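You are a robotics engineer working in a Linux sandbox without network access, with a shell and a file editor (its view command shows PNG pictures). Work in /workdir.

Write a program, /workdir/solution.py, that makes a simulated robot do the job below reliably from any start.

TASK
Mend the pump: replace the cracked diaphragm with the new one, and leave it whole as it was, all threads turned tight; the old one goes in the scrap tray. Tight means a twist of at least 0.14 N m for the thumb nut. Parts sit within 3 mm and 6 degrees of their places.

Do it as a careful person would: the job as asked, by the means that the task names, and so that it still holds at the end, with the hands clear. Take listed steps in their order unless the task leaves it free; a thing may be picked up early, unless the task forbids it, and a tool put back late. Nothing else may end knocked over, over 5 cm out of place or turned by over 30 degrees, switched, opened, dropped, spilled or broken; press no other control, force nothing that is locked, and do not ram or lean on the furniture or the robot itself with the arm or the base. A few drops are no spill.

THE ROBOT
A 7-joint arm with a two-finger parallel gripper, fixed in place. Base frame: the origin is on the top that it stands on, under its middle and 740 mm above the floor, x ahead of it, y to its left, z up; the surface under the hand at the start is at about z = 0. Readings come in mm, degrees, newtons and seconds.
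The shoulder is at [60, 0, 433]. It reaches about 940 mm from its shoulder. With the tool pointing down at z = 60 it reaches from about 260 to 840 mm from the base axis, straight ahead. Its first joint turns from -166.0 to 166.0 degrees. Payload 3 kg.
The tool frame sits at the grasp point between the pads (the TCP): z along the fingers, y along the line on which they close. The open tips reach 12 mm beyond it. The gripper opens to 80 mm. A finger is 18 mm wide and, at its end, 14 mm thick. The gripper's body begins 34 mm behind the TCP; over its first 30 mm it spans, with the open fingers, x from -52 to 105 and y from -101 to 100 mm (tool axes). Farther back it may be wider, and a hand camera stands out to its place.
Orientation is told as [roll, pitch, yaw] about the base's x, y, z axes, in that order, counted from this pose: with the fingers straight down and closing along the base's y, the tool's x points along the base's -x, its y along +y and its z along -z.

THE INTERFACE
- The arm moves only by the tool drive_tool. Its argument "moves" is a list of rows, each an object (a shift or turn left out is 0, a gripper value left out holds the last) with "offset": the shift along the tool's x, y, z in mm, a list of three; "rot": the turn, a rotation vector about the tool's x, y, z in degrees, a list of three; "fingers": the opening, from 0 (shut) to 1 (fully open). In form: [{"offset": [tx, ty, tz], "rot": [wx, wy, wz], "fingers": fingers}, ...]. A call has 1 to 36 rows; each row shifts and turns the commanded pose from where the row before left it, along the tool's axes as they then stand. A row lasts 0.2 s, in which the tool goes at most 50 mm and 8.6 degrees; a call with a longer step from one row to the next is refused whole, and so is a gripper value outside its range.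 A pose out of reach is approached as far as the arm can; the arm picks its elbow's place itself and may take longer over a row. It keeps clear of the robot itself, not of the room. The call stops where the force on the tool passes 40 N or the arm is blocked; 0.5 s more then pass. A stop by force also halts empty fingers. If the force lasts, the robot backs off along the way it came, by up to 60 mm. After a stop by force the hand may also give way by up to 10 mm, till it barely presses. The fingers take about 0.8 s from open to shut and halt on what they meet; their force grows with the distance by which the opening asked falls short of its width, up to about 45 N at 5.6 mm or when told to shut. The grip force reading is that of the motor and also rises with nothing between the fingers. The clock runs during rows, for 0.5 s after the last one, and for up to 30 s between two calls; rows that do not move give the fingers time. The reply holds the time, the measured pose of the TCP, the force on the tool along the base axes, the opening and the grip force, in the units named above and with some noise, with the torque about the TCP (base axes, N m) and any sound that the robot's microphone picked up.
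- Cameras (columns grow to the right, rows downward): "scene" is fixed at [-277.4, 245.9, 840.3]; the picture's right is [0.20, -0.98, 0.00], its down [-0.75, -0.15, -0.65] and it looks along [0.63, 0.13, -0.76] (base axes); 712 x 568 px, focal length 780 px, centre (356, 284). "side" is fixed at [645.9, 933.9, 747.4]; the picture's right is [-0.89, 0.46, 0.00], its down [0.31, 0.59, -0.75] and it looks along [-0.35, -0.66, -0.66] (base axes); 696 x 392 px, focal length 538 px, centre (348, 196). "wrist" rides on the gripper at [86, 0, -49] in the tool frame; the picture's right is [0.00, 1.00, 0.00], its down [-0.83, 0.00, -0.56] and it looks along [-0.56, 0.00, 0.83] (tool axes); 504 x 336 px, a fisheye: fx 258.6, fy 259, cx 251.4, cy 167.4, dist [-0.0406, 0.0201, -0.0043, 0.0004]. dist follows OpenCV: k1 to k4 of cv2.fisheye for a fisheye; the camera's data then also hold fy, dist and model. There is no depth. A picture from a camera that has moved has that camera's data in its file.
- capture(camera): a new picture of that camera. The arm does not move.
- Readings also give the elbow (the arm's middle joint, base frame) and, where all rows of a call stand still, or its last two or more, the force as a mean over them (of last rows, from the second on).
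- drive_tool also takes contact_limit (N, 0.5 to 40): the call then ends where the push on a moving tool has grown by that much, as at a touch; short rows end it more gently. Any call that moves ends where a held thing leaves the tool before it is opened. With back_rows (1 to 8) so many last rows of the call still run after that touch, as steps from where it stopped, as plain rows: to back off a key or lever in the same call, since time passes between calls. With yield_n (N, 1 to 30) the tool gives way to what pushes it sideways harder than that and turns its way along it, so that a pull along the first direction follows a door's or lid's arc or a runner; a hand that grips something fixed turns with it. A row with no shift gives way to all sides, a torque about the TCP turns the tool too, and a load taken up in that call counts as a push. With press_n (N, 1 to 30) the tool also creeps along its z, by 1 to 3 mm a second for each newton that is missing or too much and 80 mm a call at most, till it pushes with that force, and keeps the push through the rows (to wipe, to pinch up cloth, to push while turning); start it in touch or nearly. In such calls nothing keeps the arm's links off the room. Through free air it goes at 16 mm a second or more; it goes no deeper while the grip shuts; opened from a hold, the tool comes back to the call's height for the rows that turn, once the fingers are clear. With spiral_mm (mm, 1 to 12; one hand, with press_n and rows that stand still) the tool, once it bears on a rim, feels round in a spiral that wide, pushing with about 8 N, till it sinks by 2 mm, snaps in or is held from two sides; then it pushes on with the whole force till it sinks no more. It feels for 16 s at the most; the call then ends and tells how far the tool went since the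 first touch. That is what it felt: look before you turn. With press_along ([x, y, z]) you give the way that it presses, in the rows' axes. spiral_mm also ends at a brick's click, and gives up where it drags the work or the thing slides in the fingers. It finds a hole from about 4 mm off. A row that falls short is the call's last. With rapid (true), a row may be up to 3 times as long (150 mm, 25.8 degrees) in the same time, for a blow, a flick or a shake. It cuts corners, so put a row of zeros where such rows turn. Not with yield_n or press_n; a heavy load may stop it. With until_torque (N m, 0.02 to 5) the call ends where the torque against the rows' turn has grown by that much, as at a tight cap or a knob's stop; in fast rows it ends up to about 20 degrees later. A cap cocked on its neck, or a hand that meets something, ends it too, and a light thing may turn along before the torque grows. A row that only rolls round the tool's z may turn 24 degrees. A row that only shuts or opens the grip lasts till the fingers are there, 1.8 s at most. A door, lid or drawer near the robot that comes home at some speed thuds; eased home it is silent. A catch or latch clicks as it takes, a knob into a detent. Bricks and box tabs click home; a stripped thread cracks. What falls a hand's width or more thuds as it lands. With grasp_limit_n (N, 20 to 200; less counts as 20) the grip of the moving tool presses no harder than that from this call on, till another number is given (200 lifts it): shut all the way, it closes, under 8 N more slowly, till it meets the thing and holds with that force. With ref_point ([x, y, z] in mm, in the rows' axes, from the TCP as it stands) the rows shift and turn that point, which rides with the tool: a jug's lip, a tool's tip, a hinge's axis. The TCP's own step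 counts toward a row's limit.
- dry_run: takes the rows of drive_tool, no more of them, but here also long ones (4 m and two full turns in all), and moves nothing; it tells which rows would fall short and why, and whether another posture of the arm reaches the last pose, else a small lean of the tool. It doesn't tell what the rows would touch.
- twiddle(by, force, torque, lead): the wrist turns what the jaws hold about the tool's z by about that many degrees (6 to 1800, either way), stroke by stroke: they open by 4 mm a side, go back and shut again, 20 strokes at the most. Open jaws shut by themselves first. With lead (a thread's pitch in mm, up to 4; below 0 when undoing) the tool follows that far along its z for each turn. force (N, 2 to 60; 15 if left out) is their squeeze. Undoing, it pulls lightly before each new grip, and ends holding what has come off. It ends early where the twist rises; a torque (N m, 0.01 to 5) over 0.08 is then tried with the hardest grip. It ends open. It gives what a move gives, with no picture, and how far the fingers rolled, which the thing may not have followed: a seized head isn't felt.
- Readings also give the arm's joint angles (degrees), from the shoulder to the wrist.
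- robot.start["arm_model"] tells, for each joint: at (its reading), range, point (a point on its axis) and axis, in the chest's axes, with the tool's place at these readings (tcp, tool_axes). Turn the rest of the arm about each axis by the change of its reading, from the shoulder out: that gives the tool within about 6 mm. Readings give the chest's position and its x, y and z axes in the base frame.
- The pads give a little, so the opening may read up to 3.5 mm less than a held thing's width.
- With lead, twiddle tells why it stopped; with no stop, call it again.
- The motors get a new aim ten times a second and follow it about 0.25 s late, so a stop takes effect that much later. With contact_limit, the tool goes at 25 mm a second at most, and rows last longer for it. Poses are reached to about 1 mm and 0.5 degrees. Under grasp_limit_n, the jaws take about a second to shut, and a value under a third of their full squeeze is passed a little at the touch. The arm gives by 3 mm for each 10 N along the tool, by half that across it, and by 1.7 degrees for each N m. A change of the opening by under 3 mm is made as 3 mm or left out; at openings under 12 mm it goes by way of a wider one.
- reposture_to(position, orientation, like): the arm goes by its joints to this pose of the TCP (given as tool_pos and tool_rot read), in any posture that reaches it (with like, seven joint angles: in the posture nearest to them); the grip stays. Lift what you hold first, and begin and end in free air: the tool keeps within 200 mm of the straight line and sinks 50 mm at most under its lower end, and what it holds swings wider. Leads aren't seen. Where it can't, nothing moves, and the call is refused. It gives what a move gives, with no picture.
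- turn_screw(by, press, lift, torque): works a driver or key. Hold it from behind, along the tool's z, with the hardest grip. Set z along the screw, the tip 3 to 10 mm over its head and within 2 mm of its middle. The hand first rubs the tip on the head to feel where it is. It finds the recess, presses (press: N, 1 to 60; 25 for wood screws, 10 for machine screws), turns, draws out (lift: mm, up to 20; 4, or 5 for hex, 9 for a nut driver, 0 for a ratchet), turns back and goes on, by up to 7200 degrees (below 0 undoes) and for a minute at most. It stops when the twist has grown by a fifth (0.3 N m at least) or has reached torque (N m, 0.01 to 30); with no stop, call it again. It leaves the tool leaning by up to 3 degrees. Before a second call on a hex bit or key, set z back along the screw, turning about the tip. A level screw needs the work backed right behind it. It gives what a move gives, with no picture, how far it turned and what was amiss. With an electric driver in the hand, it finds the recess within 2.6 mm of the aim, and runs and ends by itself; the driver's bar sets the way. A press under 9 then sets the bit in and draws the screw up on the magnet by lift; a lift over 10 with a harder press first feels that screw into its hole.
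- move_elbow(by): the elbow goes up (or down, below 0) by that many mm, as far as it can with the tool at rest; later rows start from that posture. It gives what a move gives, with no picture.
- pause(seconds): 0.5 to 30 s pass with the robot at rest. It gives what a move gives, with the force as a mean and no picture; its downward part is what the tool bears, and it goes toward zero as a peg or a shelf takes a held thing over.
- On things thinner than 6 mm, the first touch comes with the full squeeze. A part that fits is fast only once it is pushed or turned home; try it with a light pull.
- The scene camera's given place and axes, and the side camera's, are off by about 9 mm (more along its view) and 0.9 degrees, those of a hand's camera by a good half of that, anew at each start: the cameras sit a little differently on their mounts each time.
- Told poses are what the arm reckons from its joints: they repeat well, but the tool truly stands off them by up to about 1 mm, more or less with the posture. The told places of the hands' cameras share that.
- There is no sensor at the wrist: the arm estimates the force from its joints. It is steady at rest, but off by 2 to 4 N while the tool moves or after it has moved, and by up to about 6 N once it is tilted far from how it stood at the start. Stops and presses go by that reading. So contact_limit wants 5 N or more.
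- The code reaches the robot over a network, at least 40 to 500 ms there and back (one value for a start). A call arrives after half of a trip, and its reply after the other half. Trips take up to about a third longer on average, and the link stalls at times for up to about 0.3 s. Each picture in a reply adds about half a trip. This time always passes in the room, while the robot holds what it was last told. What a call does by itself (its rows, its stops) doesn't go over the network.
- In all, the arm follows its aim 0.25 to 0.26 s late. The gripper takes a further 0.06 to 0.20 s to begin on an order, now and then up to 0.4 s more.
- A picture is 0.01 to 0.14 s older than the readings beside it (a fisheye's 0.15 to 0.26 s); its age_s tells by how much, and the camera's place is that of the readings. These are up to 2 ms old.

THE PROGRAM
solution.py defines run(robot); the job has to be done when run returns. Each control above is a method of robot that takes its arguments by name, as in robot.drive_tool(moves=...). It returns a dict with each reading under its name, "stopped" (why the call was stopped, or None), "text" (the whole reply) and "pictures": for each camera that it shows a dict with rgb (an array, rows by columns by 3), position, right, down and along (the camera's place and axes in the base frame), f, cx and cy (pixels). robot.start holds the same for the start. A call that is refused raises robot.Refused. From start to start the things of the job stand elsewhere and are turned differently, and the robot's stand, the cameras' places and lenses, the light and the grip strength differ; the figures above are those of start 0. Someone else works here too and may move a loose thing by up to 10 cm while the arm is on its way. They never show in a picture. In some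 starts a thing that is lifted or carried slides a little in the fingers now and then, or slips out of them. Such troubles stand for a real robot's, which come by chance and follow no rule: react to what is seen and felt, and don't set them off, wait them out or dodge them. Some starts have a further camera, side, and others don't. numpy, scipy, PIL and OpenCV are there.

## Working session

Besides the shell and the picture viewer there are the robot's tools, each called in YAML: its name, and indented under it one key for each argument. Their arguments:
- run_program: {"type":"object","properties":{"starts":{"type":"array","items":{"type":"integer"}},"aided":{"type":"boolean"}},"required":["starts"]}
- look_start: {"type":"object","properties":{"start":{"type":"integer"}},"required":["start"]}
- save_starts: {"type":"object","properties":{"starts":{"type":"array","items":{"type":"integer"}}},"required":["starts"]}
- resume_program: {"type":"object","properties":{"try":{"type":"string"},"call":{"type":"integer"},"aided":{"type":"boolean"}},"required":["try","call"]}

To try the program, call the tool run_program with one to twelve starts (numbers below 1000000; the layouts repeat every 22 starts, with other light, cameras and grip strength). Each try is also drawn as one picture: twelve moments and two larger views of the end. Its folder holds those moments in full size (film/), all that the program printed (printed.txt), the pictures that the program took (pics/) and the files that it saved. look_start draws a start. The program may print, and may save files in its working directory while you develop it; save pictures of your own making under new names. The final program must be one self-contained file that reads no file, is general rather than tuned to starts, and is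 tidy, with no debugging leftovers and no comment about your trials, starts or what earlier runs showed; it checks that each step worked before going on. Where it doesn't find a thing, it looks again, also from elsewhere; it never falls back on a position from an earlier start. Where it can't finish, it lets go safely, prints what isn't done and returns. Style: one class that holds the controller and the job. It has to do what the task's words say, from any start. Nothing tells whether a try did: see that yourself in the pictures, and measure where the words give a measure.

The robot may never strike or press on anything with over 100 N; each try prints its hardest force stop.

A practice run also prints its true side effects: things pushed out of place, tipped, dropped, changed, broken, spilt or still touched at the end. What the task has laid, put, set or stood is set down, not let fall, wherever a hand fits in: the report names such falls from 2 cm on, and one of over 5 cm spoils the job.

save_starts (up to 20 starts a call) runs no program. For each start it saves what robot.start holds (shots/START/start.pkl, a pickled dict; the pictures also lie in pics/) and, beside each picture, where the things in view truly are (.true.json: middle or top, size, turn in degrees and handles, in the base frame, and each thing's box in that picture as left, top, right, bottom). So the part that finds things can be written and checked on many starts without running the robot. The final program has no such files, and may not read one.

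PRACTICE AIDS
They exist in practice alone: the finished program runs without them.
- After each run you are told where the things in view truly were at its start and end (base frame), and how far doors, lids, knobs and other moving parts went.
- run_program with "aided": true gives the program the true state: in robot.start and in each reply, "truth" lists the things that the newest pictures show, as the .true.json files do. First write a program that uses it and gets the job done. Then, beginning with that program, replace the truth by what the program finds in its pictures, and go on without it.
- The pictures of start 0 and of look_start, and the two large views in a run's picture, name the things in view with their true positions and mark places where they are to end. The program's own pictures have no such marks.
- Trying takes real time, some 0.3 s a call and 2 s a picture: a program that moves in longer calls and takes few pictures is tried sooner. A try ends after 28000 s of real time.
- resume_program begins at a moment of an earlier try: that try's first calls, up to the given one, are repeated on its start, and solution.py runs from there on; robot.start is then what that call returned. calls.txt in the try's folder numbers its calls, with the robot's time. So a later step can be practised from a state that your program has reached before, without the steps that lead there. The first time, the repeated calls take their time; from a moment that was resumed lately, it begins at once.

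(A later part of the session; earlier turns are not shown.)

```bash
cd /workdir; sed -n 1,480p dev/job.py
```

```text
# ---------------------------------------------------------------- the job

STUD_TIP = 125.0
NUT_SEAT, NUT_START = 118.0, 122.6  # the heights of a nut's underside, run down and at the start of its thread
TURNING_HEIGHT = 147.3              # of the TCP round a nut, with the fingertips clear of the head
STROKE, STROKES, PITCH = 216.0, 10, 0.8
TIGHT = 0.2                         # N m: the twist asked for, with a margin
KNURLS = 5                          # the least count of waverings in a stroke that tells of skidding fingers
TRAY_FLOOR = 4.0
REAR = 300.0                        # how far behind the pump the arm goes by choice
WALL_SLANT = 0.35                   # how an unknown tall thing is taken to lean away
ON_EDGE = 76.0                      # the tool's lean for standing a plate on edge
TRIES = 12
# Shifts, and for plates turns, by which a part that does not go on is offered again.
NUT_NUDGES = ((0, 0), (0, 0), (1.3, 0), (-1.3, 0), (0, 1.3), (0, -1.3))
PLATE_NUDGES = ((0, 0, 0), (0, 0, 0), (1.2, 0, 0), (-1.2, 0, 0), (0, 1.2, 0), (0, -1.2, 0), (0, 0, 1.6), (0, 0, -1.6))


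class PumpRepair:
    """Takes the pump apart, swaps its diaphragm and builds it up again."""

    def __init__(self, robot):
        self.robot, self.troubles = robot, (RuntimeError, ValueError, robot.Refused)
        self.read(robot.start)
        self.aim, self.mount = self.tool, np.eye(4)
        self.pump = self.ground = self.walls = None
        self.held = self.grip = None
        self.taken_spots = []
        self.nuts = [thing('thumb nut', NUT, 'brass', (14, 48), 26, seat=NUT_SEAT, repeat=1, lies=(0, 68, 90, 180),
                           lodges=(35, 68, 90, 125, 155), likely=0.6, sure=0.88, width=24, grip=26, elbow_room=32,
                           rolls=170) for _ in LUGS]
        self.head = thing('pump head', HEAD, 'black', (35, 95), 23, seat=109, repeat=360, grip=13.5)
        self.ring = thing('seal ring', RING, 'orange', (18, 60), 4.6, seat=104, repeat=1, lies=(0,),
                          lodges=(18, 38, 60), width=6, grip=12.7, sinks=3.5, elbow_room=45)
        self.valve = thing('valve plate', VALVE, 'white', (22, 80), 16.5, seat=92)
        self.old = thing('cracked diaphragm', OLD, 'brown', (35, 90), 12, seat=80)
        self.new = thing('new diaphragm', NEW, 'blue', (35, 90), 12, seat=80)
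        self.tray = thing('scrap tray', TRAY, 'yellow', (70, 230), 28, repeat=180, lies=(0,))
        self.leaflet = thing('leaflet', LEAFLET, 'paper', (300, 500), 266)
        self.parts = [*self.nuts, self.head, self.valve, self.old, self.new, self.ring]
        self.things = [*self.parts, self.tray, self.leaflet]

    # ------------------------------------------------------------ the arm

    def read(self, reply):
        """Takes in the readings of a reply."""
        self.reply = reply
        self.tool = frame(reply['tool_pos'])
        self.tool[:3, :3] = Rotation.from_euler('xyz', reply['tool_rot'], degrees=True).as_matrix() @ FINGERS_DOWN
        self.width, self.joints = reply['gripper_width'], reply['joint angles']

    def drive(self, rows, trust=0.5, **options):
        """Runs rows and tells whether the tool arrived; trust is how far the reading corrects the reckoned aim."""
        for first in range(0, len(rows), 36):
            batch = rows[first:first + 36]
            self.read(self.robot.drive_tool(moves=batch, **options))
            if 'blocked' in (self.reply['stopped'] or ''):
                print('The arm met something on its way.')
            for row in batch:
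                self.aim = self.aim @ frame(row.get('offset', (0, 0, 0)), row.get('rot', (0, 0, 0)))
            miss, twist = (inverse(self.aim) @ self.tool)[:3, 3], turn_between(self.aim, self.tool)
            if self.reply['stopped'] or np.linalg.norm(miss) > 6 or np.linalg.norm(twist) > 4:
                self.aim = self.tool
                return False
            self.aim = self.aim @ frame(trust * miss, trust * twist)
        return True

    def rows_to(self, poses, step=45.0, swing=8.4):
        return rows_along([self.aim, *poses], WRIST_MIDDLE - self.joints[6], step, swing)

    def move(self, *poses, step=45.0, **options):
        return self.drive(self.rows_to(poses, step) + [{}], **options)

    def feel(self, pose, force, step=4.0):
        """Moves slowly until the tool touches something; tells whether it got all the way without."""
        return self.drive(self.rows_to([pose], step), trust=0.0, contact_limit=force)

    def fingers(self, opening):
        self.drive([{'fingers': opening / 80}], trust=0.0)

    def ceiling(self, *poses):
        """The height at which the hand crosses the bench; a held part goes no higher than the pump makes it."""
        if self.held is None:
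            return CRUISE
        points = np.concatenate([skeleton(hand(round(self.width))), apply(self.grip, skeleton(self.held.body))])
        tops = [apply(part.pose, skeleton(part.body))[:, 2].max()
                for part in self.parts if part is not self.held and self.on_pump(part)]
        return max([STUD_TIP + 4, *tops]) + 8 - min((points @ pose[2, :3]).min() for pose in poses)

    def way_up(self, *poses, step=40):
        return way_down(self.aim, self.ceiling(self.aim, *poses), step)[-2::-1]

    def way_to(self, pose, step=40):
        return self.way_up(pose, step=step) + way_down(pose, self.ceiling(self.aim, pose))

    def reachable(self, pose, *further):
        """Asks whether the arm, once it is up, gets to a pose and on through further ones."""
        text = self.robot.dry_run(moves=self.rows_to([*self.way_to(pose), *further], 150, 40))['text']
        short = re.findall(r'\d+', text.partition('(')[0]) if 'fall short' in text else []
        return all(int(row) <= len(self.way_up(pose)) for row in short)

    def rise(self):
        """Goes up to the height for crossing the bench."""
        for step in (40, NO_LIMIT):
            if not self.way_up() or self.move(*self.way_up(step=step)):
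                return

    def unwind(self):
        """Goes up high and puts the elbow back over the line from the shoulder to the tool."""
        self.rise()
        place = (self.pump if self.pump is not None else self.aim)[:3, 3] * [1, 1, 0] + LOFTY * UP
        self.move(shifted(self.aim, place - self.aim[:3, 3]))
        like = [azimuth(place), 0, 0, self.joints[3], 0, self.joints[5], WRIST_MIDDLE]
        with contextlib.suppress(self.robot.Refused):
            self.read(self.robot.reposture_to(position=place.tolist(), orientation=[0, 0, wrap(easy_yaw(place))],
                                              like=like))
            self.aim = self.tool

    def unhook(self):
        """Frees the arm if it has the mast in its crook, which bars the way to the bench; the elbow is kept high."""
        elbow, place = np.array(self.reply['elbow']), self.tool[:3, 3]
        ahead, left, _ = apply(inverse(level(elbow, bearing(place - elbow))), MAST)
        if ahead < 0 or left > 60 or azimuth(place) < LEFTMOST:
            return
        self.move(hand_at(place, 90), hand_at(place, 180))
        for pose in round_the_mast(place):
            if not self.move(pose, step=12):
                raise RuntimeError('the arm does not get out from behind the mast')
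            self.read(self.robot.move_elbow(by=100))

    def travel(self, pose):
        """Goes up, across and down to a pose; tells whether the hand got there with what it held."""
        if (self.held is None and abs(self.joints[2]) > 100 and self.aim[2, 3] > CRUISE - 6
                and math.dist(pose[:2, 3], SHOULDER[:2]) > 300):
            self.unwind()
        for attempt, step in enumerate((40, NO_LIMIT, 40)):
            if attempt == 2:
                self.unwind()
            arrived = self.move(*self.way_to(pose, step))
            if self.dropped() or self.reply['stopped']:
                break
            if arrived:
                return True
        return False

    def dropped(self):
        """Tells whether the held part has left the fingers, and notes about where it fell."""
        if self.held is None or self.width > min(8, self.held.width / 3):
            return False
        print(f'The {self.held.name} slipped from the fingers.')
        fallen = self.tool @ self.grip
        self.held.pose = level(fallen[:3, 3] * [1, 1, 0], yaw_of(fallen))
        self.held.astray = self.held.fell = True
        self.held = None
        self.rise()
        return True

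    # ------------------------------------------------------------ seeing

    def look(self):
        """A view from the hand's camera."""
        view = make_view(self.robot.capture(camera='wrist')['pictures']['wrist'])
        view.pose = view.pose @ self.mount
        view.hand = [(hand(self.width), self.tool)]
        return view

    def scene(self, *but):
        """All that is known to stand on the bench, and what is in the hand."""
        placed = [(item.body, self.tool @ self.grip if item is self.held else item.pose)
                  for item in self.things if item.pose is not None and not any(item is other for other in but)]
        return [(MOTOR, self.pump), *placed]

    def look_round(self, place, z):
        """Three views from over a place, a third of a turn apart."""
        self.travel(hand_at((*place[:2], z), easy_yaw(place) - 120))
        views = [self.look()]
        for _ in range(2):
            self.drive(roll(-120) + [{}])
            views.append(self.look())
        return views

    def pump_sightings(self):
        """Views in which to seek the pump: those at hand, then new ones from along the bench."""
        yield [make_view(picture) for picture in self.robot.start['pictures'].values()]
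        yield [make_view(self.robot.capture(camera=name)['pictures'][name]) for name in self.robot.start['pictures']]
        for swing in (0, -40, 40, -80):
            way = min(azimuth(self.robot.start['tool_pos']) + swing, LEFTMOST)
            yield self.look_round(SHOULDER + polar(430, way), LOFTY)

    def find_pump(self):
        """Finds the pump and, by it, how the hand's camera truly sits; gives the views from high over it."""
        for views in self.pump_sightings():
            rough = best_of(map(pump_in, views))
            if rough.score < LIKELY:
                continue
            high = self.look_round(rough.pose[:3, 3], LOFTY)
            rough = best_of(map(pump_in, high))
            if rough.score < 0.8 * LIKELY:
                continue
            place, near = rough.pose[:3, 3], []
            for k in range(3):
                self.travel(hand_at(place + polar(35, 120 * k, CRUISE), easy_yaw(place) + 120 - 120 * k))
                near.append(self.look())
            found = max((fit(high + near, PUMP, rough.pose @ frame(turn=turn * UP), reaches=(8, 5, 3, 2), roam=16,
                             mount_freedom=(6, 6, 10, 1, 1, 1)) for turn in (0, 120, 240)), key=lambda f: f.score)
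            if found.score > 0.62:
                self.pump, self.mount = found.pose, found.mount
                for view in high:
                    view.pose = view.pose @ self.mount
                return high
        raise RuntimeError('the pump is not to be found')

    def survey(self):
        """Learns where the pump, the loose things and the free bench are."""
        self.unhook()
        views = self.find_pump()
        for part in (self.head, self.valve, self.old):
            part.pose = shifted(self.pump, part.seat * UP)
        for nut, lug in zip(self.nuts, LUGS):
            nut.pose = self.on_thread(lug, NUT_SEAT)
        for item in (self.new, self.tray):
            found = best_of(self.recognise([view], item) for view in views)
            item.pose = found.pose if found.score > LIKELY else None
        self.ground, self.walls = free_bench(views, self.pump[:3, 3], self.scene())
        found = leaflet_in(views, self.pump, self.ground, self.scene())
        if found.score > LIKELY:
            self.leaflet.pose = found.pose
            self.walls[self.gaps(self.leaflet, outline(self.walls, self.pump[:3, 3])) < 35] = NO_LIMIT

    def candidates(self, views, item):
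        """Points of the bench where views show an unexplained patch of the thing's paint."""
        places, centre = [], self.pump[:3, 3]
        for view in views:
            for place in patches(view, item.paint, item.height / 2, item.across, self.scene(item)):
                on_bench = self.ground is None or margin(self.ground, centre, place) > -70
                fresh = all(math.dist(place[:2], other[:2]) > 15 for other in places)
                if on_bench and fresh and math.dist(place, centre) < 600:
                    places.append(place * [1, 1, 0])
        return places

    def on_pump(self, item):
        return item.pose is not None and item.pose[2, 3] > 60 and math.dist(item.pose[:2, 3], self.pump[:2, 3]) < 65

    def taken(self, item, pose):
        """Tells whether a nut is taken for another one."""
        return pose is not None and item.body is NUT and any(
            math.dist(apply(nut.pose, NUT_HEAD * UP), apply(pose, NUT_HEAD * UP)) < 15
            for nut in self.nuts if nut is not item)

    def stud_poses(self, part):
        """The ways in which a part may hang or sit on the studs."""
        if part.body is NUT:
            poses = [self.on_thread(lug, NUT_START) for lug in LUGS]
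            return [pose for pose in poses if not self.taken(part, pose)]
        return [self.pump @ level(z * UP, turn) for z in np.arange(part.seat, STUD_TIP + 3, 4)
                for turn in np.arange(0, part.repeat, 60)]

    def recognise(self, views, item):
        """The best fit of a thing in views: where it was, on the studs, or wherever its paint shows."""
        around, fits = self.scene(item), []
        if item.pose is not None:
            fits.append(search(views, item.body, [item.pose], around, roam=8))
        roam = 30 if item is self.tray else 14
        for place in self.candidates(views, item):
            fits.append(search(views, item.body, resting_poses(item, place), around, roam))
        if item.seat is not None and len(views) == 2:
            fits.append(search(views, item.body, self.stud_poses(item), around, roam=4, freedom=LOOSE))
            if best_of(fits).score < item.sure:
                between = [self.pump @ level(item.seat * UP, turn) for turn in np.arange(0, item.repeat, 10)]
                fits.append(search(views, item.body, between, around, roam=24, freedom=LOOSE))
                fits += lodged(views, item, around)
        return best_of(found for found in fits if not self.taken(item, found.pose))

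    def recognise_valve(self, views):
        """The best fit of the valve plate, which may have lost its ring."""
        self.valve.body = VALVE
        whole = self.recognise(views, self.valve)
        self.valve.body = BARE_VALVE
        bare = self.recognise(views, self.valve)
        if whole.score < bare.score - 0.03 or self.ring.pose is not None:
            return bare
        self.valve.body = VALVE
        return whole

    def views_over(self, place):
        """Takes two views of a place, one by one, from the travelling height and not across the pump."""
        out, from_pump = math.dist(place[:2], SHOULDER[:2]), place[:2] - self.pump[:2, 3]
        stand = SHOULDER * [1, 1, 0] + polar(np.clip(out, 300, 740), azimuth(place), CRUISE)
        while self.gaps(self.leaflet, stand[None] + 30 * UP)[0] < 110:
            stand += 10 * unit(self.pump[:3, 3] + CRUISE * UP - stand)
        yaw = yaw_of(self.aim)
        if out > 740 or out < 280:
            yaw = azimuth(place) + 180 * (out > 740)
        elif 25 < np.linalg.norm(from_pump) < 140:
            yaw = bearing(from_pump) + 180
        strain = np.clip(wrap(yaw - easy_yaw(stand)), -WRIST_SPAN, WRIST_SPAN)
        self.travel(hand_at(stand, easy_yaw(stand) + strain))
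        yield self.look()
        self.drive(roll(math.copysign(80, strain)) + [{}])
        yield self.look()

    def places_to_try(self, item):
        """Where to look for a thing: where it was, at the pump, then wherever views from high up show its paint."""
        if item.pose is not None:
            yield item.pose[:3, 3]
            yield self.pump[:3, 3]
        for x, y in ((0, 0), (0, -130), (230, -60), (-230, -60)):
            stand = apply(self.pump, (x, y, 0))
            if 280 < math.dist(stand[:2], SHOULDER[:2]) < 740:
                places = self.candidates(self.look_round(stand, LOFTY), item)
                yield from [place for place in sorted(places, key=lambda p: math.dist(p, stand))
                            if margin(self.walls, self.pump[:3, 3], place) > 0][:5]

    def locate(self, item):
        """Finds where a thing lies now, and gives the views that showed it."""
        for place in self.places_to_try(item):
            for _ in range(3):
                taking = self.views_over(place)
                views = [next(taking)]
                known = item.pose is not None and not item.astray
                found = search(views, item.body, [item.pose] if known else [], self.scene(item), roam=8)
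                if found.score < item.sure:
                    views.append(next(taking))
                    found = self.recognise_valve(views) if item is self.valve else self.recognise(views, item)
                if found.score < item.likely:
                    break
                if math.dist(found.pose[:2, 3], place[:2]) < 45:
                    item.pose, item.astray = squared(item, found.pose), False
                    return views
                place, item.pose, item.astray = found.pose[:3, 3], found.pose, True
        raise RuntimeError(f'the {item.name} is not to be found')

    def measure_grip(self):
        """Looks at how the held part sits in the fingers; tells whether it could be made out."""
        view, part = self.look(), self.held
        around, best = self.scene(part), Record(score=0.0)
        for slide, tip in itertools.product((0, 4, 8), (0, 12, -12, 26, -26)):
            guess = self.tool @ frame(slide * UP, (0, tip, 0)) @ self.grip
            found = fit([view], part.body, guess, around, (2, 2, 3, 4, 4, 4), (6, 4, 2, 2), roam=6)
            best = found if found.score > best.score + 0.06 else best
            if best.score > (0.85 if part.body is NUT else 0.62):
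                break
        seen = best.score > (LIKELY if part.body is NUT else 0.42)
        if seen:
            self.grip = inverse(self.tool) @ best.pose
            if part is self.ring and tilt_of(self.grip) > 165:
                self.grip[2, 3] = max(self.grip[2, 3], part.grip)
        return seen

    # ------------------------------------------------------------ planning

    def gaps(self, item, points):
        """How far points are from a thing, if its place is known."""
        if item.pose is None:
            return np.full(len(points), NO_LIMIT)
        return distances(item.body, apply(inverse(item.pose), points))

    def room(self, poses, opening, but=None):
        """How near the hand comes to anything in these poses of the tool."""
        body, centre, placed = hand(round(opening)), self.pump[:3, 3], self.scene(but, self.held)
        things, marks = joined(placed), np.concatenate([apply(pose, skeleton(other)) for other, pose in placed])
        points = skeleton(body)
        tips = points[:, 2] > -1
        least = np.inf
        for tool in poses:
            at, arm = apply(tool, points), forearm(tool)
            least = min(least, (at[:, 2] + 3 * tips).min(), distances(things, at[tips] + 3 * UP).min(),
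                        distances(body, apply(inverse(tool), marks)).min(), self.gaps(self.leaflet, at).min() - 4,
                        min(distances(things, arm).min(), arm[:, 2].min()) - ARM_RADIUS,
                        (margin(self.walls, centre, at) + WALL_SLANT * at[:, 2]).min(),
                        (margin(self.walls, centre, arm) + WALL_SLANT * arm[:, 2]).min() - ARM_RADIUS)
            if least < 0:
                break
        return least

    def room_to_lay(self, tool):
        """How near the hand comes to anything on its way down to a pose where it opens."""
        behind = apply(inverse(self.pump), forearm(tool))[:, 1].max()
        return min(REAR - behind, self.room(way_out(tool), self.width + 10))

    def nut_grips(self, nut):
        """Grips on a nut with their openings and costs; the best leave it least to turn before it stands."""
        axis, points = nut.pose[:3, 2], apply(nut.pose, skeleton(NUT))
        for turn, lean in itertools.product(range(0, 360, 15), (0, 12, -12, 24, -24, -29, 35, 45, 52)):
            tool = backed(hand_at(apply(nut.pose, NUT_HEAD * UP), bearing(axis) + turn, lean), nut.grip - NUT_HEAD)
            across = apply(inverse(tool), points)[:, 1]
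            tool = tool @ frame((0, (across.max() + across.min()) / 2, 0))
            lowest = apply(tool, [(9, 0, 12), (-9, 0, 12)])[:, 2].min()
            x, y, z = axis @ tool[:3, :3]
            needed = math.degrees(math.atan2(x, -z))
            cost = 90 * abs(y) + 0.3 * abs(needed) + 0.3 * abs(lean) + max(0, needed - 50, -28 - needed)
            yield shifted(tool, max(0, points[:, 2].min() + 1.5 - lowest) * UP), np.ptp(across) + 12, cost

    def ring_grips(self, ring):
        """Grips on the wall of the ring, which squashes if it is taken across."""
        for turn, side, higher in itertools.product(range(30, 390, 60), (-24, 24), (0, 0.6, 1.2)):
            place = apply(ring.pose, polar(side, turn + 90)) + (ring.grip + higher) * UP
            yield hand_at(place, yaw_of(ring.pose) + turn), ring.width + 14, 8 * higher

    def plate_grips(self, part):
        """Grips across the body of a flat part, between its lugs and off the head's ports."""
        face = face_up(part)
        height = part.grip if face is part.pose else max(part.grip, part.height)
        leans = (0,) if self.on_pump(part) else (0, 10, -10, 20, -20, 30)
        for turn, lean in itertools.product(range(30, 390, 60), leans):
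            if part is not self.head or turn % 180 != 90:
                tool = face @ hand_at((height + 9 * abs(math.sin(math.radians(lean)))) * UP, turn, lean)
                seated = self.seating(part, inverse(tool) @ face)
                awkward = face is part.pose and abs(wrist_strain(seated)) > WRIST_SPAN
                yield tool, part.width + 14, 0.7 * abs(lean) + 3 * (turn % 120 != 30) + 30 * awkward

    def lug_grips(self, part):
        """Grips on a lug of a part that lies upside down, with the camera away from its body."""
        for lug, lean in itertools.product(LUGS[:1] if part is self.head else LUGS, (-14, -7, 0)):
            depth = 10 if part is self.head else 10.5 - 9 * math.sin(math.radians(-lean))
            pivot = polar(STUD_CIRCLE, 180 - lug, part.height - depth + 4)
            yield backed(face_up(part) @ hand_at(pivot, -lug, lean), 8), 27, lean / 2 - 60

    def odd_grips(self, part):
        """Grips across any round piece of a part, for one that lies too awkwardly for the usual ones."""
        body, points = joined([(part.body, part.pose)]), apply(part.pose, skeleton(part.body))
        for k in np.flatnonzero(body.round & (body.size[:, 2] > 5)):
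            radius, _, length = body.size[k]
            middle, jaws = apply(body.pose[k], length / 2 * UP), hand(round(2 * radius + 4))
            for turn, lean, depth in itertools.product(range(0, 360, 30), (0, 14, -14, 28, -28, 42), (6, 9, 12)):
                across = body.pose[k, :3, :3] @ polar(1, turn)
                slope = math.degrees(math.asin(np.clip(across[2], -1, 1)))
                tool = hand_at(middle, bearing(across) - 90) @ frame(turn=(-slope, 0, 0))
                tool = backed(tool @ frame(turn=(0, lean, 0)), depth)
                if abs(slope) < 40 and distances(jaws, apply(inverse(tool), points)).min() > 1:
                    yield tool, 2 * radius + 12, abs(slope) + 0.5 * abs(lean) + depth - radius / 2

    def choose(self, part, grips):
        """Of grips with their openings and costs, the best that is clear of the part's neighbours and within reach."""
        ranked, best = [], None
        for tool, opening, cost in grips:
            strain, failures = abs(wrist_strain(tool)), sum(alike(tool, other) for other in part.shunned)
            if strain < WRIST_SPAN + 14:
                ranked.append((cost + strain / 40 + 45 * failures, tool, opening))
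        for cost, tool, opening in sorted(ranked, key=lambda grip: grip[0]):
            if best is not None and cost - 10 >= best[0]:
                break
            room = self.room([backed(tool, by) for by in (0, 12, 26)] + way_out(backed(tool, 45)), opening, part)
            cost -= min(room, 10)
            clear = room > 0.5 and self.room([tool], opening - 7, part) > -0.5
            if clear and (best is None or cost < best[0] - 0.5) and self.reachable(tool):
                best = cost, tool, opening
        return best and best[1:]

    def best_grip(self, part):
        """The tool's pose and opening for taking a part; None if there is no way."""
        if part.body is NUT:
            grips = self.nut_grips(part)
        elif part is self.ring:
            grips = self.ring_grips(part)
        else:
            grips = list(self.plate_grips(part))
            if part is not self.old and tilt_of(part.pose) > 150 and not self.on_pump(part):
                grips += self.lug_grips(part)
        return self.choose(part, grips) or self.choose(part, self.odd_grips(part))

    def seating(self, part, grip):
        """The tool's pose that seats a part so held: as it was, or where that is free as is easiest on the wrist."""
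        turns = (0, 120, 240) if part is self.new or part is self.ring else (0,)
        return min((self.pump @ level((part.seat + part.sinks) * UP, turn) @ inverse(grip) for turn in turns),
                   key=lambda pose: abs(wrist_strain(pose)))

    def free_spots(self, part):
        """Places of the bench where a part can be stood and taken up again, the near and open ones first."""
        centre = self.pump[:3, 3]
        spots = centre + np.array([polar(r, a) for r in range(130, 400, 12) for a in range(0, 360, 4)])
        rings = spots[:, None] + (part.elbow_room + 5) * np.array([polar(1, a) for a in range(0, 360, 15)])
        out, radius = np.linalg.norm(spots[:, :2] - SHOULDER[:2], axis=1), np.linalg.norm(spots - centre, axis=1)
        rim, wall = (cdist(spots, outline(limits, centre)).min(1) for limits in (self.ground, self.walls))
        tray = self.gaps(self.tray, spots + UP)
        others = [(item.pose[:3, 3], item.elbow_room)
                  for item in self.parts if item.pose is not None and item is not part]
        ahead = spots[:, 0] - SHOULDER[0]
        spare = np.min([radius - 165, 710 - out, ahead + 50, wall - 105, self.gaps(self.leaflet, spots) - 110,
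                        2 * (tray - part.elbow_room - 25), 3 * margin(self.ground, centre, rings).min(1),
```

```bash
cd /workdir; sed -n 480,964p dev/job.py
```

```text
                        2 * (tray - part.elbow_room - 25), 3 * margin(self.ground, centre, rings).min(1),
                        *(2 * (np.linalg.norm(spots[:, :2] - place[:2], axis=1) - part.elbow_room - room)
                          for place, room in others + self.taken_spots)], axis=0)
        cost = radius - np.minimum(np.minimum(rim, tray + 70), 170) + 10 * np.maximum(-spare, 0)
        cost += 2 * np.maximum(part.rolls - rim, 0)
        return [spots[k] for k in np.argsort(cost) if spare[k] > -35 and out[k] > 310]

    def lowered(self, tool, top):
        """The tool's pose, at the height where the held part rests on a top."""
        return rested(self.held.body, tool @ self.grip, top) @ inverse(self.grip)

    def stances(self):
        """Leans of the tool for standing the held part on the bench: as upright as the bench allows, then less."""
        axis = self.grip[:3, 2] * (1 if self.held.body is NUT or self.grip[2, 2] < 0 else -1)
        about, points = unit(np.cross(axis, -UP)), skeleton(hand(round(self.width)))
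        for lean in np.arange(min(angle_between(axis, -UP), 60), -3, -2):
            tool = self.lowered(hand_at((0, 0, 0), 0) @ frame(turn=lean * about), 0)
            if (apply(tool, points)[:, 2] + 3 * (points[:, 2] > -1)).min() > 2.5:
                break
        return [frame(turn=share * lean * about) for share in ((1, 0.8, 0.4, 0) if lean > 6 else (1,))]

    def standing(self):
        """A free spot of the bench, and the pose of the tool that stands the held part on it."""
        spots = self.free_spots(self.held)[:160]
        for stance in self.stances():
            for spot in spots[:10] + spots[10::4]:
                for strain in (0, -45, 45, -90, 90, -135, 135):
                    tool = hand_at(spot, easy_yaw(spot) + strain) @ stance
                    tool = self.lowered(shifted(tool, (spot - (tool @ self.grip)[:3, 3]) * [1, 1, 0]), 0)
                    if self.room_to_lay(tool) > 2 and self.reachable(tool):
                        return spot, tool
        raise RuntimeError(f'there is no room to put the {self.held.name} down')

    def swivel(self, tool):
        """From a pose at which a part, held by a lug, stands on edge: the poses that lay it over on its underside."""
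        pivot, about = apply(inverse(self.grip), 8 * UP), tool[:3, 1]
        part, poses = tool @ self.grip, []
        for tilt in np.arange(tilt_of(part) - 6, 10, -6):
            points = apply(part, skeleton(self.held.body))
            foot = points[points[:, 2].argmin()]
            part = rested(self.held.body, frame(foot, 6 * about) @ frame(-foot) @ part, 0)
            turned = frame(turn=np.interp(tilt, (10, 64), (-ON_EDGE, 0)) * about) @ tool
            poses.append(shifted(turned, apply(part, pivot) - apply(turned, 8 * UP) - 2.5 * UP))
        return poses, part

    def tipping(self):
        """A free spot of the bench and the pose of the tool that stands the held part on edge there."""
        for spot in self.free_spots(self.held)[:240:3]:
            for strain in (0, 30, -30, 60, -60, 90, -90, 120, -120):
                tool = hand_at(spot, easy_yaw(spot) + strain, ON_EDGE)
                tool = self.lowered(shifted(tool, -28 * unit(np.cross(tool[:3, 1], UP))), 0)
                poses = self.swivel(tool)[0]
                if (self.gaps(self.leaflet, forearm(tool)).min() > 160 and self.room_to_lay(tool) > 10
                        and self.room(poses[::2], 25) > 2 and self.reachable(tool, *poses[::4])):
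                    return spot, tool
        raise RuntimeError(f'there is no room to turn the {self.held.name} over')

    def scrapping(self):
        """Poses of the tool that lay the held part in the tray, the plainest first."""
        options, points = [], apply(self.grip, skeleton(self.held.body))
        for x, y, lean, strain in itertools.product(range(-40, 41, 10), range(-20, 21, 10), (0, 12, -12, 24, -24, 32),
                                                    range(-135, 136, 15)):
            place = apply(self.tray.pose, (x, y, 0))
            tool = frame(place, polar(lean, azimuth(place) + 90)) @ hand_at((0, 0, 0), easy_yaw(place) + strain)
            inside = np.abs(apply(inverse(self.tray.pose) @ tool, points)[:, :2]).max(0)
            tool = shifted(tool, (TRAY_FLOOR - apply(tool, points)[:, 2].min()) * UP)
            stretch = math.hypot(*wrist_offset(tool))
            if inside[0] < 68 and inside[1] < 58 and stretch < 708:
                cost = abs(lean) + math.hypot(x, y) / 5 + abs(strain) / 30 + max(0, 330 - stretch) / 3
                options.append((cost, tool))
        return [tool for _, tool in sorted(options, key=lambda option: option[0])]

    # ------------------------------------------------------------ handling

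    def pick(self, part, far_views):
        """Takes a located part and lifts it clear; tells whether it is in the hand."""
        grip = self.best_grip(part)
        if grip is None:
            self.unwind()
            grip = self.best_grip(part)
        if grip is None:
            raise RuntimeError(f'the {part.name} lies where the hand cannot take it')
        tool, opening = grip
        part.astray = True
        part.shunned.append(tool)
        self.fingers(opening)
        if not self.travel(backed(tool, 45)):
            return False
        view, around = self.look(), self.scene(part)
        found = fit([*far_views, view], part.body, part.pose, around, LOOSE)
        if (fit([view], part.body, found.pose, around, (0.5,) * 6, (2,)).score < LIKELY
                or angle_between(found.pose[:3, 2], part.pose[:3, 2]) > 15):
            return False
        mend = correction(part, part.pose, found.pose)
        tool, part.pose = mend @ tool, mend @ part.pose
        self.move(backed(tool, 28), step=15)
        self.feel(tool, 10, step=5)
        if math.dist(self.tool[:3, 3], tool[:3, 3]) < 3:
            self.fingers(0)
            if max(part.width / 7 + 1, opening - 25) < self.width < opening - 4:
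                self.held, self.grip = part, inverse(self.tool) @ part.pose
                return self.lift_off()
            self.fingers(opening)
        self.move(backed(self.aim, 45), step=10)
        return False

    def lift_off(self):
        """Draws the held part back until it is clear of the studs or of what it lay among."""
        bottom = (self.aim @ self.grip)[2, 3]
        way = 35.0 if tilt_of(self.aim) < 172 else max(12.0, STUD_TIP + 6 - bottom if bottom > 60 else 0)
        free = self.feel(backed(self.aim, way), 25, step=5)
        if self.dropped():
            return False
        if free:
            self.held.shunned.clear()
        else:
            self.let_go()
        return free

    def let_go(self):
        """Opens the fingers and leaves the held part where it is."""
        part = self.held
        part.pose, part.astray, part.fell, self.held = self.tool @ self.grip, True, False, None
        self.fingers(self.width + 10)
        self.move(shifted(self.aim, 16 * UP), step=8)
        self.rise()

    def set_down(self, tool, top):
        """Lowers the held part onto a top at a pose of the tool and lets go; tells whether it did."""
        if not self.travel(raised(tool, tool[2, 3] + 32)):
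            return False
        self.measure_grip()
        tool = self.lowered(tool, top)
        self.move(shifted(tool, 14 * UP), step=10)
        if not self.dropped():
            self.feel(shifted(tool, -6 * UP), 6, step=3)
        if self.held is None or self.dropped() or self.tool[2, 3] > tool[2, 3] + 9:
            return False
        part = self.held
        self.let_go()
        part.pose, part.astray = level((*part.pose[:2, 3], top), yaw_of(part.pose)), tilt_of(part.pose) > 8
        return True

    def turn_over(self, tool):
        """Stands the held part on edge and lays it over, so that its lug swivels between the fingers."""
        if not self.travel(shifted(tool, 14 * UP)):
            return
        self.feel(shifted(tool, -12 * UP), 6, step=3)
        if self.dropped():
            return
        part, (poses, laid) = self.held, self.swivel(tool)
        poses = [shifted(pose, (self.tool[2, 3] - tool[2, 3]) * UP) for pose in poses]
        self.drive([{'fingers': 0}], trust=0.0, grasp_limit_n=20)
        self.drive(self.rows_to(poses, 4, 4), trust=0.0, contact_limit=30)
        self.let_go()
        self.drive([{}], grasp_limit_n=200)
        part.pose = level(laid[:3, 3] * [1, 1, 0], yaw_of(laid))

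    def looks_free(self, spot, radius):
        """Tells whether the bench round a spot shows nothing dark or coloured."""
        disc = spot + np.array([polar(r * radius, a) for r in (0.2, 0.45, 0.7, 0.9) for a in range(0, 360, 15)])
        colour, shown = bench_colours(self.look(), disc, self.scene())
        return np.sum(shown & ((colour[:, 0] < -0.3) | (np.abs(colour[:, 1:]).max(1) > 0.2))) < 3

    def park(self):
        """Stands the held part on a spot of the bench that is seen to be free; one held by a lug is turned over."""
        reserved = len(self.taken_spots)
        while self.held is not None:
            self.measure_grip()
            part = self.held
            by_lug = self.width < part.width - 30 and tilt_of(self.grip) < 20 and self.grip[0, 3] < -35
            spot, tool = self.tipping() if by_lug else self.standing()
            over = hand_at(spot, yaw_of(tool))
            if self.travel(raised(over, max(self.ceiling(over), 150))) and self.looks_free(spot, part.elbow_room):
                if by_lug:
                    self.turn_over(tool)
                else:
                    self.set_down(tool, 0)
            self.taken_spots.append((spot, 25.0))
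        del self.taken_spots[reserved:]

    def scrap(self):
        """Lays the held part in the tray."""
        self.locate(self.tray)
        if self.held is None:
            return
        self.measure_grip()
        roomy = (tool for tool in self.scrapping() if self.room_to_lay(tool) > 2)
        tool = next((tool for tool in itertools.islice(roomy, 500) if self.reachable(tool)), None)
        if tool is None:
            raise RuntimeError('the hand does not reach into the scrap tray')
        self.set_down(tool, TRAY_FLOOR)

    def slide_down(self, tool, clear):
        """Lowers the held part over the studs to a pose of the tool; if it sticks on the way, draws it back up."""
        for above in (clear + 2, clear - 3):
            self.move(shifted(tool, above * UP), step=4, trust=0.7)
        if self.dropped():
            return
        if self.feel(shifted(tool, (clear - 14) * UP), 8, step=1.5):
            self.feel(shifted(tool, -5 * UP), 12)
        if self.dropped():
            return
        if self.tool[2, 3] < tool[2, 3] + 2.2:
            part = self.held
            self.let_go()
            part.astray = False
        else:
            self.feel(shifted(self.aim, (tool[2, 3] + clear + 4 - self.aim[2, 3]) * UP), 25)
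            self.dropped()

    def thread_on(self):
        """Puts the held part over the studs and down on its seat; a poor grip is first mended on the bench."""
        part = self.held
        clear, seen = STUD_TIP + 7 - part.seat, self.measure_grip()
        tool = self.seating(part, self.grip)
        if seen and self.width > part.width - 15 and tilt_of(tool) > 176 and abs(wrist_strain(tool)) < WRIST_SPAN + 14:
            if not self.travel(shifted(tool, (clear + 10) * UP)):
                return
            for x, y, turn in PLATE_NUDGES:
                if not self.measure_grip() or self.room([self.seating(part, self.grip)], self.width + 10) < 0.3:
                    break
                nudge = self.pump @ level((x, y, 0), turn) @ inverse(self.pump)
                self.slide_down(nudge @ self.seating(part, self.grip), clear)
                if self.held is None:
                    return
        self.park()

    def bring(self, part, put, there):
        """Takes a part and puts it somewhere, over again until it is seen to be there."""
        for _ in range(TRIES):
            if self.held is None:
                views = self.locate(part)
                if there(part):
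                    return
                if not self.pick(part, views):
                    continue
            put()
        raise RuntimeError(f'the {part.name} would not go to its place')

    def parked(self, part):
        return part.pose[2, 3] < 30 and math.dist(part.pose[:2, 3], self.pump[:2, 3]) > 100

    def in_tray(self, part):
        """Tells whether a part lies in the tray; one that fell in is laid in again if the hand can take it."""
        if self.on_pump(part):
            return False
        self.locate(self.tray)
        x, y, z = apply(inverse(self.tray.pose) @ part.pose, part.height / 2 * UP)
        return abs(x) < 55 and abs(y) < 45 and z < 16 and not (part.fell and self.best_grip(part))

    def close_views(self, z):
        """Two views of the pump's top from close by."""
        place = self.pump[:3, 3]
        self.travel(hand_at(place + z * UP, easy_yaw(place) - 60))
        first = self.look()
        self.drive(roll(-120) + [{}])
        return [first, self.look()]

    def at_home(self, part, home, views):
        """Tells whether views show a part at a pose."""
        found = fit(views, part.body, part.pose, self.scene(part), LOOSE)
        off = inverse(home) @ found.pose
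        good = (found.score > LIKELY and np.linalg.norm(off[:3, 3]) < 2.5 and tilt_of(off) < 6
                and abs(wrap(yaw_of(off), part.repeat)) < 4)
        part.pose = home if good else found.pose
        return good

    def seated(self, part):
        """Tells whether a part is seen to sit in its place in the pump."""
        return self.on_pump(part) and self.at_home(part, shifted(self.pump, part.seat * UP), self.close_views(165))

    # ------------------------------------------------------------ the nuts

    def on_thread(self, lug, z):
        """The pose of a nut on a stud."""
        return self.pump @ frame(polar(STUD_CIRCLE, lug, z))

    def over_stud(self, lug, strain, z=TURNING_HEIGHT):
        """The tool's pose on a stud's axis, with the last joint so far from the middle of its range."""
        stud = apply(self.pump, polar(STUD_CIRCLE, lug, z))
        return hand_at(stud, easy_yaw(stud) + strain)

    def straddle(self, pose):
        """Lowers the open fingers round a nut on its stud."""
        self.fingers(34)
        for _ in range(3):
            if self.travel(shifted(pose, 16 * UP)):
                self.feel(pose, 10)
                if math.dist(self.tool[:3, 3], pose[:3, 3]) < 3.5:
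                    return
            self.unwind()
        raise RuntimeError('the fingers do not get round a thumb nut')

    def regrip(self, start):
        """Opens and rolls the fingers back to a stroke's beginning."""
        self.drive([{'fingers': 34 / 80}] + roll(wrist_strain(self.aim) - wrist_strain(start)))
        self.move(start)

    def strokes(self, lug, way, count):
        """Turns a nut on (way 1) or off (way -1) stroke by stroke, and ends open at a stroke's beginning."""
        start = self.over_stud(lug, way * STROKE / 2)
        stroke = [{'fingers': 0}] + roll(way * STROKE, PITCH) + [{}, {'fingers': 34 / 80}] + roll(-way * STROKE)
        for _ in range(count):
            if not self.drive(self.rows_to([start]) + stroke):
                self.straddle(start)
        self.move(start)

    def pull_test(self):
        """Pulls lightly at the held nut; tells whether the thread holds the hand back."""
        self.drive([{'offset': [0, 0, -2]}], trust=0.0)
        before = self.tool[2, 3]
        self.drive([{'offset': [0, 0, -1.5]}] * 2 + [{}], trust=0.0)
        return self.tool[2, 3] - before < 1.7

    def release_nut(self, lug, way):
        """Eases the pull on a nut, opens, and goes back to a stroke's beginning."""
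        self.drive([{'offset': [0, 0, 2]}] * 2, trust=0.0)
        self.regrip(self.over_stud(lug, way * STROKE / 2))

    def hold_nut(self, nut):
        """Notes that the fingers hold a nut that stood loose on its stud."""
        self.held, self.grip = nut, frame((TURNING_HEIGHT - NUT_START) * UP, (0, 180, 0))

    def unscrew(self, nut, lug):
        """Turns a nut off its stud and stands it on the bench."""
        self.straddle(self.over_stud(lug, -STROKE / 2))
        self.strokes(lug, -1, STROKES)
        for _ in range(TRIES):
            self.drive([{'fingers': 0}] + roll(-STROKE, PITCH), trust=0.0)
            if not self.pull_test():
                break
            self.release_nut(lug, -1)
        else:
            raise RuntimeError('a thumb nut does not come off')
        self.hold_nut(nut)
        self.lift_off()
        self.bring(nut, self.park, self.parked)

    def catch(self, lug):
        """Gives the held nut its first turn on a stud; tells whether the thread has caught it."""
        self.drive([{'offset': [0, 0, 0.7]}] + roll(STROKE, PITCH), trust=0.0)
        if self.dropped():
            return False
        if self.pull_test():
            self.held.pose, self.held = self.on_thread(lug, NUT_START), None
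            self.release_nut(lug, 1)
            return True
        self.feel(shifted(self.aim, 8 * UP), 15)
        self.dropped()
        return False

    def start_nut(self, lug):
        """Sets the held nut on its stud and starts it; a poor grip is first mended on the bench."""
        start = self.over_stud(lug, STROKE / 2, STUD_TIP + 16 + self.held.grip)
        for x, y in NUT_NUDGES:
            if tilt_of(start @ self.grip) > 10:
                break
            if not self.travel(start):
                return False
            if not self.measure_grip() or tilt_of(start @ self.grip) > 6 or math.hypot(*self.grip[:2, 3]) > 2.8:
                break
            stud = apply(self.pump, polar(STUD_CIRCLE, lug, NUT_START) + (x, y, 0))
            tool = shifted(start, stud - (start @ self.grip)[:3, 3])
            if tool[2, 3] < TURNING_HEIGHT - 1.5:
                break
            for above in (12, 6):
                self.move(shifted(tool, above * UP), step=4, trust=0.7)
            if not self.dropped():
                self.feel(shifted(tool, -5 * UP), 6, step=1)
            if self.held is not None and not self.dropped() and self.catch(lug):
                return True
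            if self.held is None:
                return False
        self.park()
        return False

    def on_stud(self, nut, lug):
        place = apply(inverse(self.pump) @ nut.pose, (0, 0, 0))
        return tilt_of(nut.pose) < 12 and math.dist(place[:2], polar(STUD_CIRCLE, lug)[:2]) < 5 and 112 < place[2] < 129

    def screw_on(self, nut, lug):
        """Fetches a nut and runs it down its stud."""
        for _ in range(TRIES):
            views = self.locate(nut) if self.held is None else None
            if self.held is None and self.on_stud(nut, lug):
                self.straddle(self.over_stud(lug, STROKE / 2))
                self.fingers(0)
                self.hold_nut(nut)
                caught = self.catch(lug)
            else:
                caught = (self.held is not None or self.pick(nut, views)) and self.start_nut(lug)
            if caught:
                self.strokes(lug, 1, STROKES)
                nut.pose = self.on_thread(lug, NUT_SEAT)
                return
        raise RuntimeError('a thumb nut does not catch on its stud')

    def stands_firm(self, lug):
        """Turns a nut on by a stroke of small steps; tells whether it stood a tight nut's twist and the full grip.

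        The fingers then skid round it, and their opening wavers as the knurls pass.
        """
        self.straddle(self.over_stud(lug, STROKE / 2))
        self.fingers(0)
        twists, widths = [], [self.width]
        for _ in range(round(STROKE / 12)):
            self.drive([{'rot': [0, 0, 12]}], trust=0.0)
            twists.append(self.reply['wrist_torque'][2])
            widths.append(self.width)
        self.fingers(34)
        gripped = abs(np.median(widths) - self.nuts[0].width) < 3
        return gripped and np.sum(np.abs(np.diff(widths)) > 0.05) >= KNURLS and np.ptp(twists) > TIGHT

    def tighten(self):
        """Goes round the nuts until all stand firm in the same round; tells for each whether it did."""
        for turn in range(6):
            firm = [self.stands_firm(lug) for lug in LUGS]
            if all(firm) and turn > 0:
                break
        return firm

    # ------------------------------------------------------------ the steps in their order

    def take_apart(self):
        """Stands the nuts, the head and the valve plate with its ring on the bench; the nuts leave the others room."""
        for part in (self.head, self.valve):
            self.taken_spots += [(spot, part.elbow_room) for spot in self.free_spots(part)[:1]]
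        for nut, lug in zip(self.nuts, LUGS):
            self.unscrew(nut, lug)
        self.taken_spots.clear()
        for part in (self.head, self.valve):
            self.bring(part, self.park, self.parked)

    def scrap_old(self):
        self.bring(self.old, self.scrap, self.in_tray)

    def build_up(self):
        """Seats the parts from the bottom up; the ring rides on the valve plate and is fetched only if it came off."""
        for part in (self.new, self.valve, self.ring, self.head):
            if part is self.ring:
                self.valve.body, part.pose = BARE_VALVE, shifted(self.pump, part.seat * UP)
            self.bring(part, self.thread_on, self.seated)

    def fasten(self):
        """Runs all nuts down, then tightens them; one that is not felt tight and seen low is fitted anew."""
        loose = list(zip(self.nuts, LUGS))
        for again in range(3):
            for nut, lug in loose:
                if again:
                    self.unscrew(nut, lug)
                self.screw_on(nut, lug)
            tight, views = self.tighten(), self.close_views(CRUISE)
            loose = [(nut, lug) for nut, lug, firm in zip(self.nuts, LUGS, tight)
                     if not (firm and self.at_home(nut, self.on_thread(lug, NUT_SEAT), views))]
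            if not loose:
                return
        raise RuntimeError('a thumb nut does not come tight')

    def withdraw(self):
        """Puts down whatever is held, at worst right under the hand, and takes the hand clear."""
        if self.held is not None:
            with contextlib.suppress(*self.troubles):
                self.park()
        if self.held is not None:
            self.feel(self.lowered(self.aim, -3), 6)
            self.let_go()
        self.fingers(max(self.width, 40))
        self.rise()
        self.move(shifted(self.aim, max(0.0, 280 - self.aim[2, 3]) * UP))

    def work(self):
        """Does the steps in their order and tells how it went."""
        steps = [('find the pump', self.survey), ('take the pump apart', self.take_apart),
                 ('lay the cracked diaphragm in the scrap tray', self.scrap_old),
                 ('fit the new diaphragm, the valve plate and the head', self.build_up),
                 ('turn the thumb nuts tight', self.fasten)]
        try:
            while steps:
                steps[0][1]()
                steps.pop(0)
            print('The pump is mended.')
        except self.troubles as trouble:
            print(f'Stopped: {trouble}. Not done: ' + '; '.join(name for name, _ in steps) + '.')
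        self.withdraw()
```

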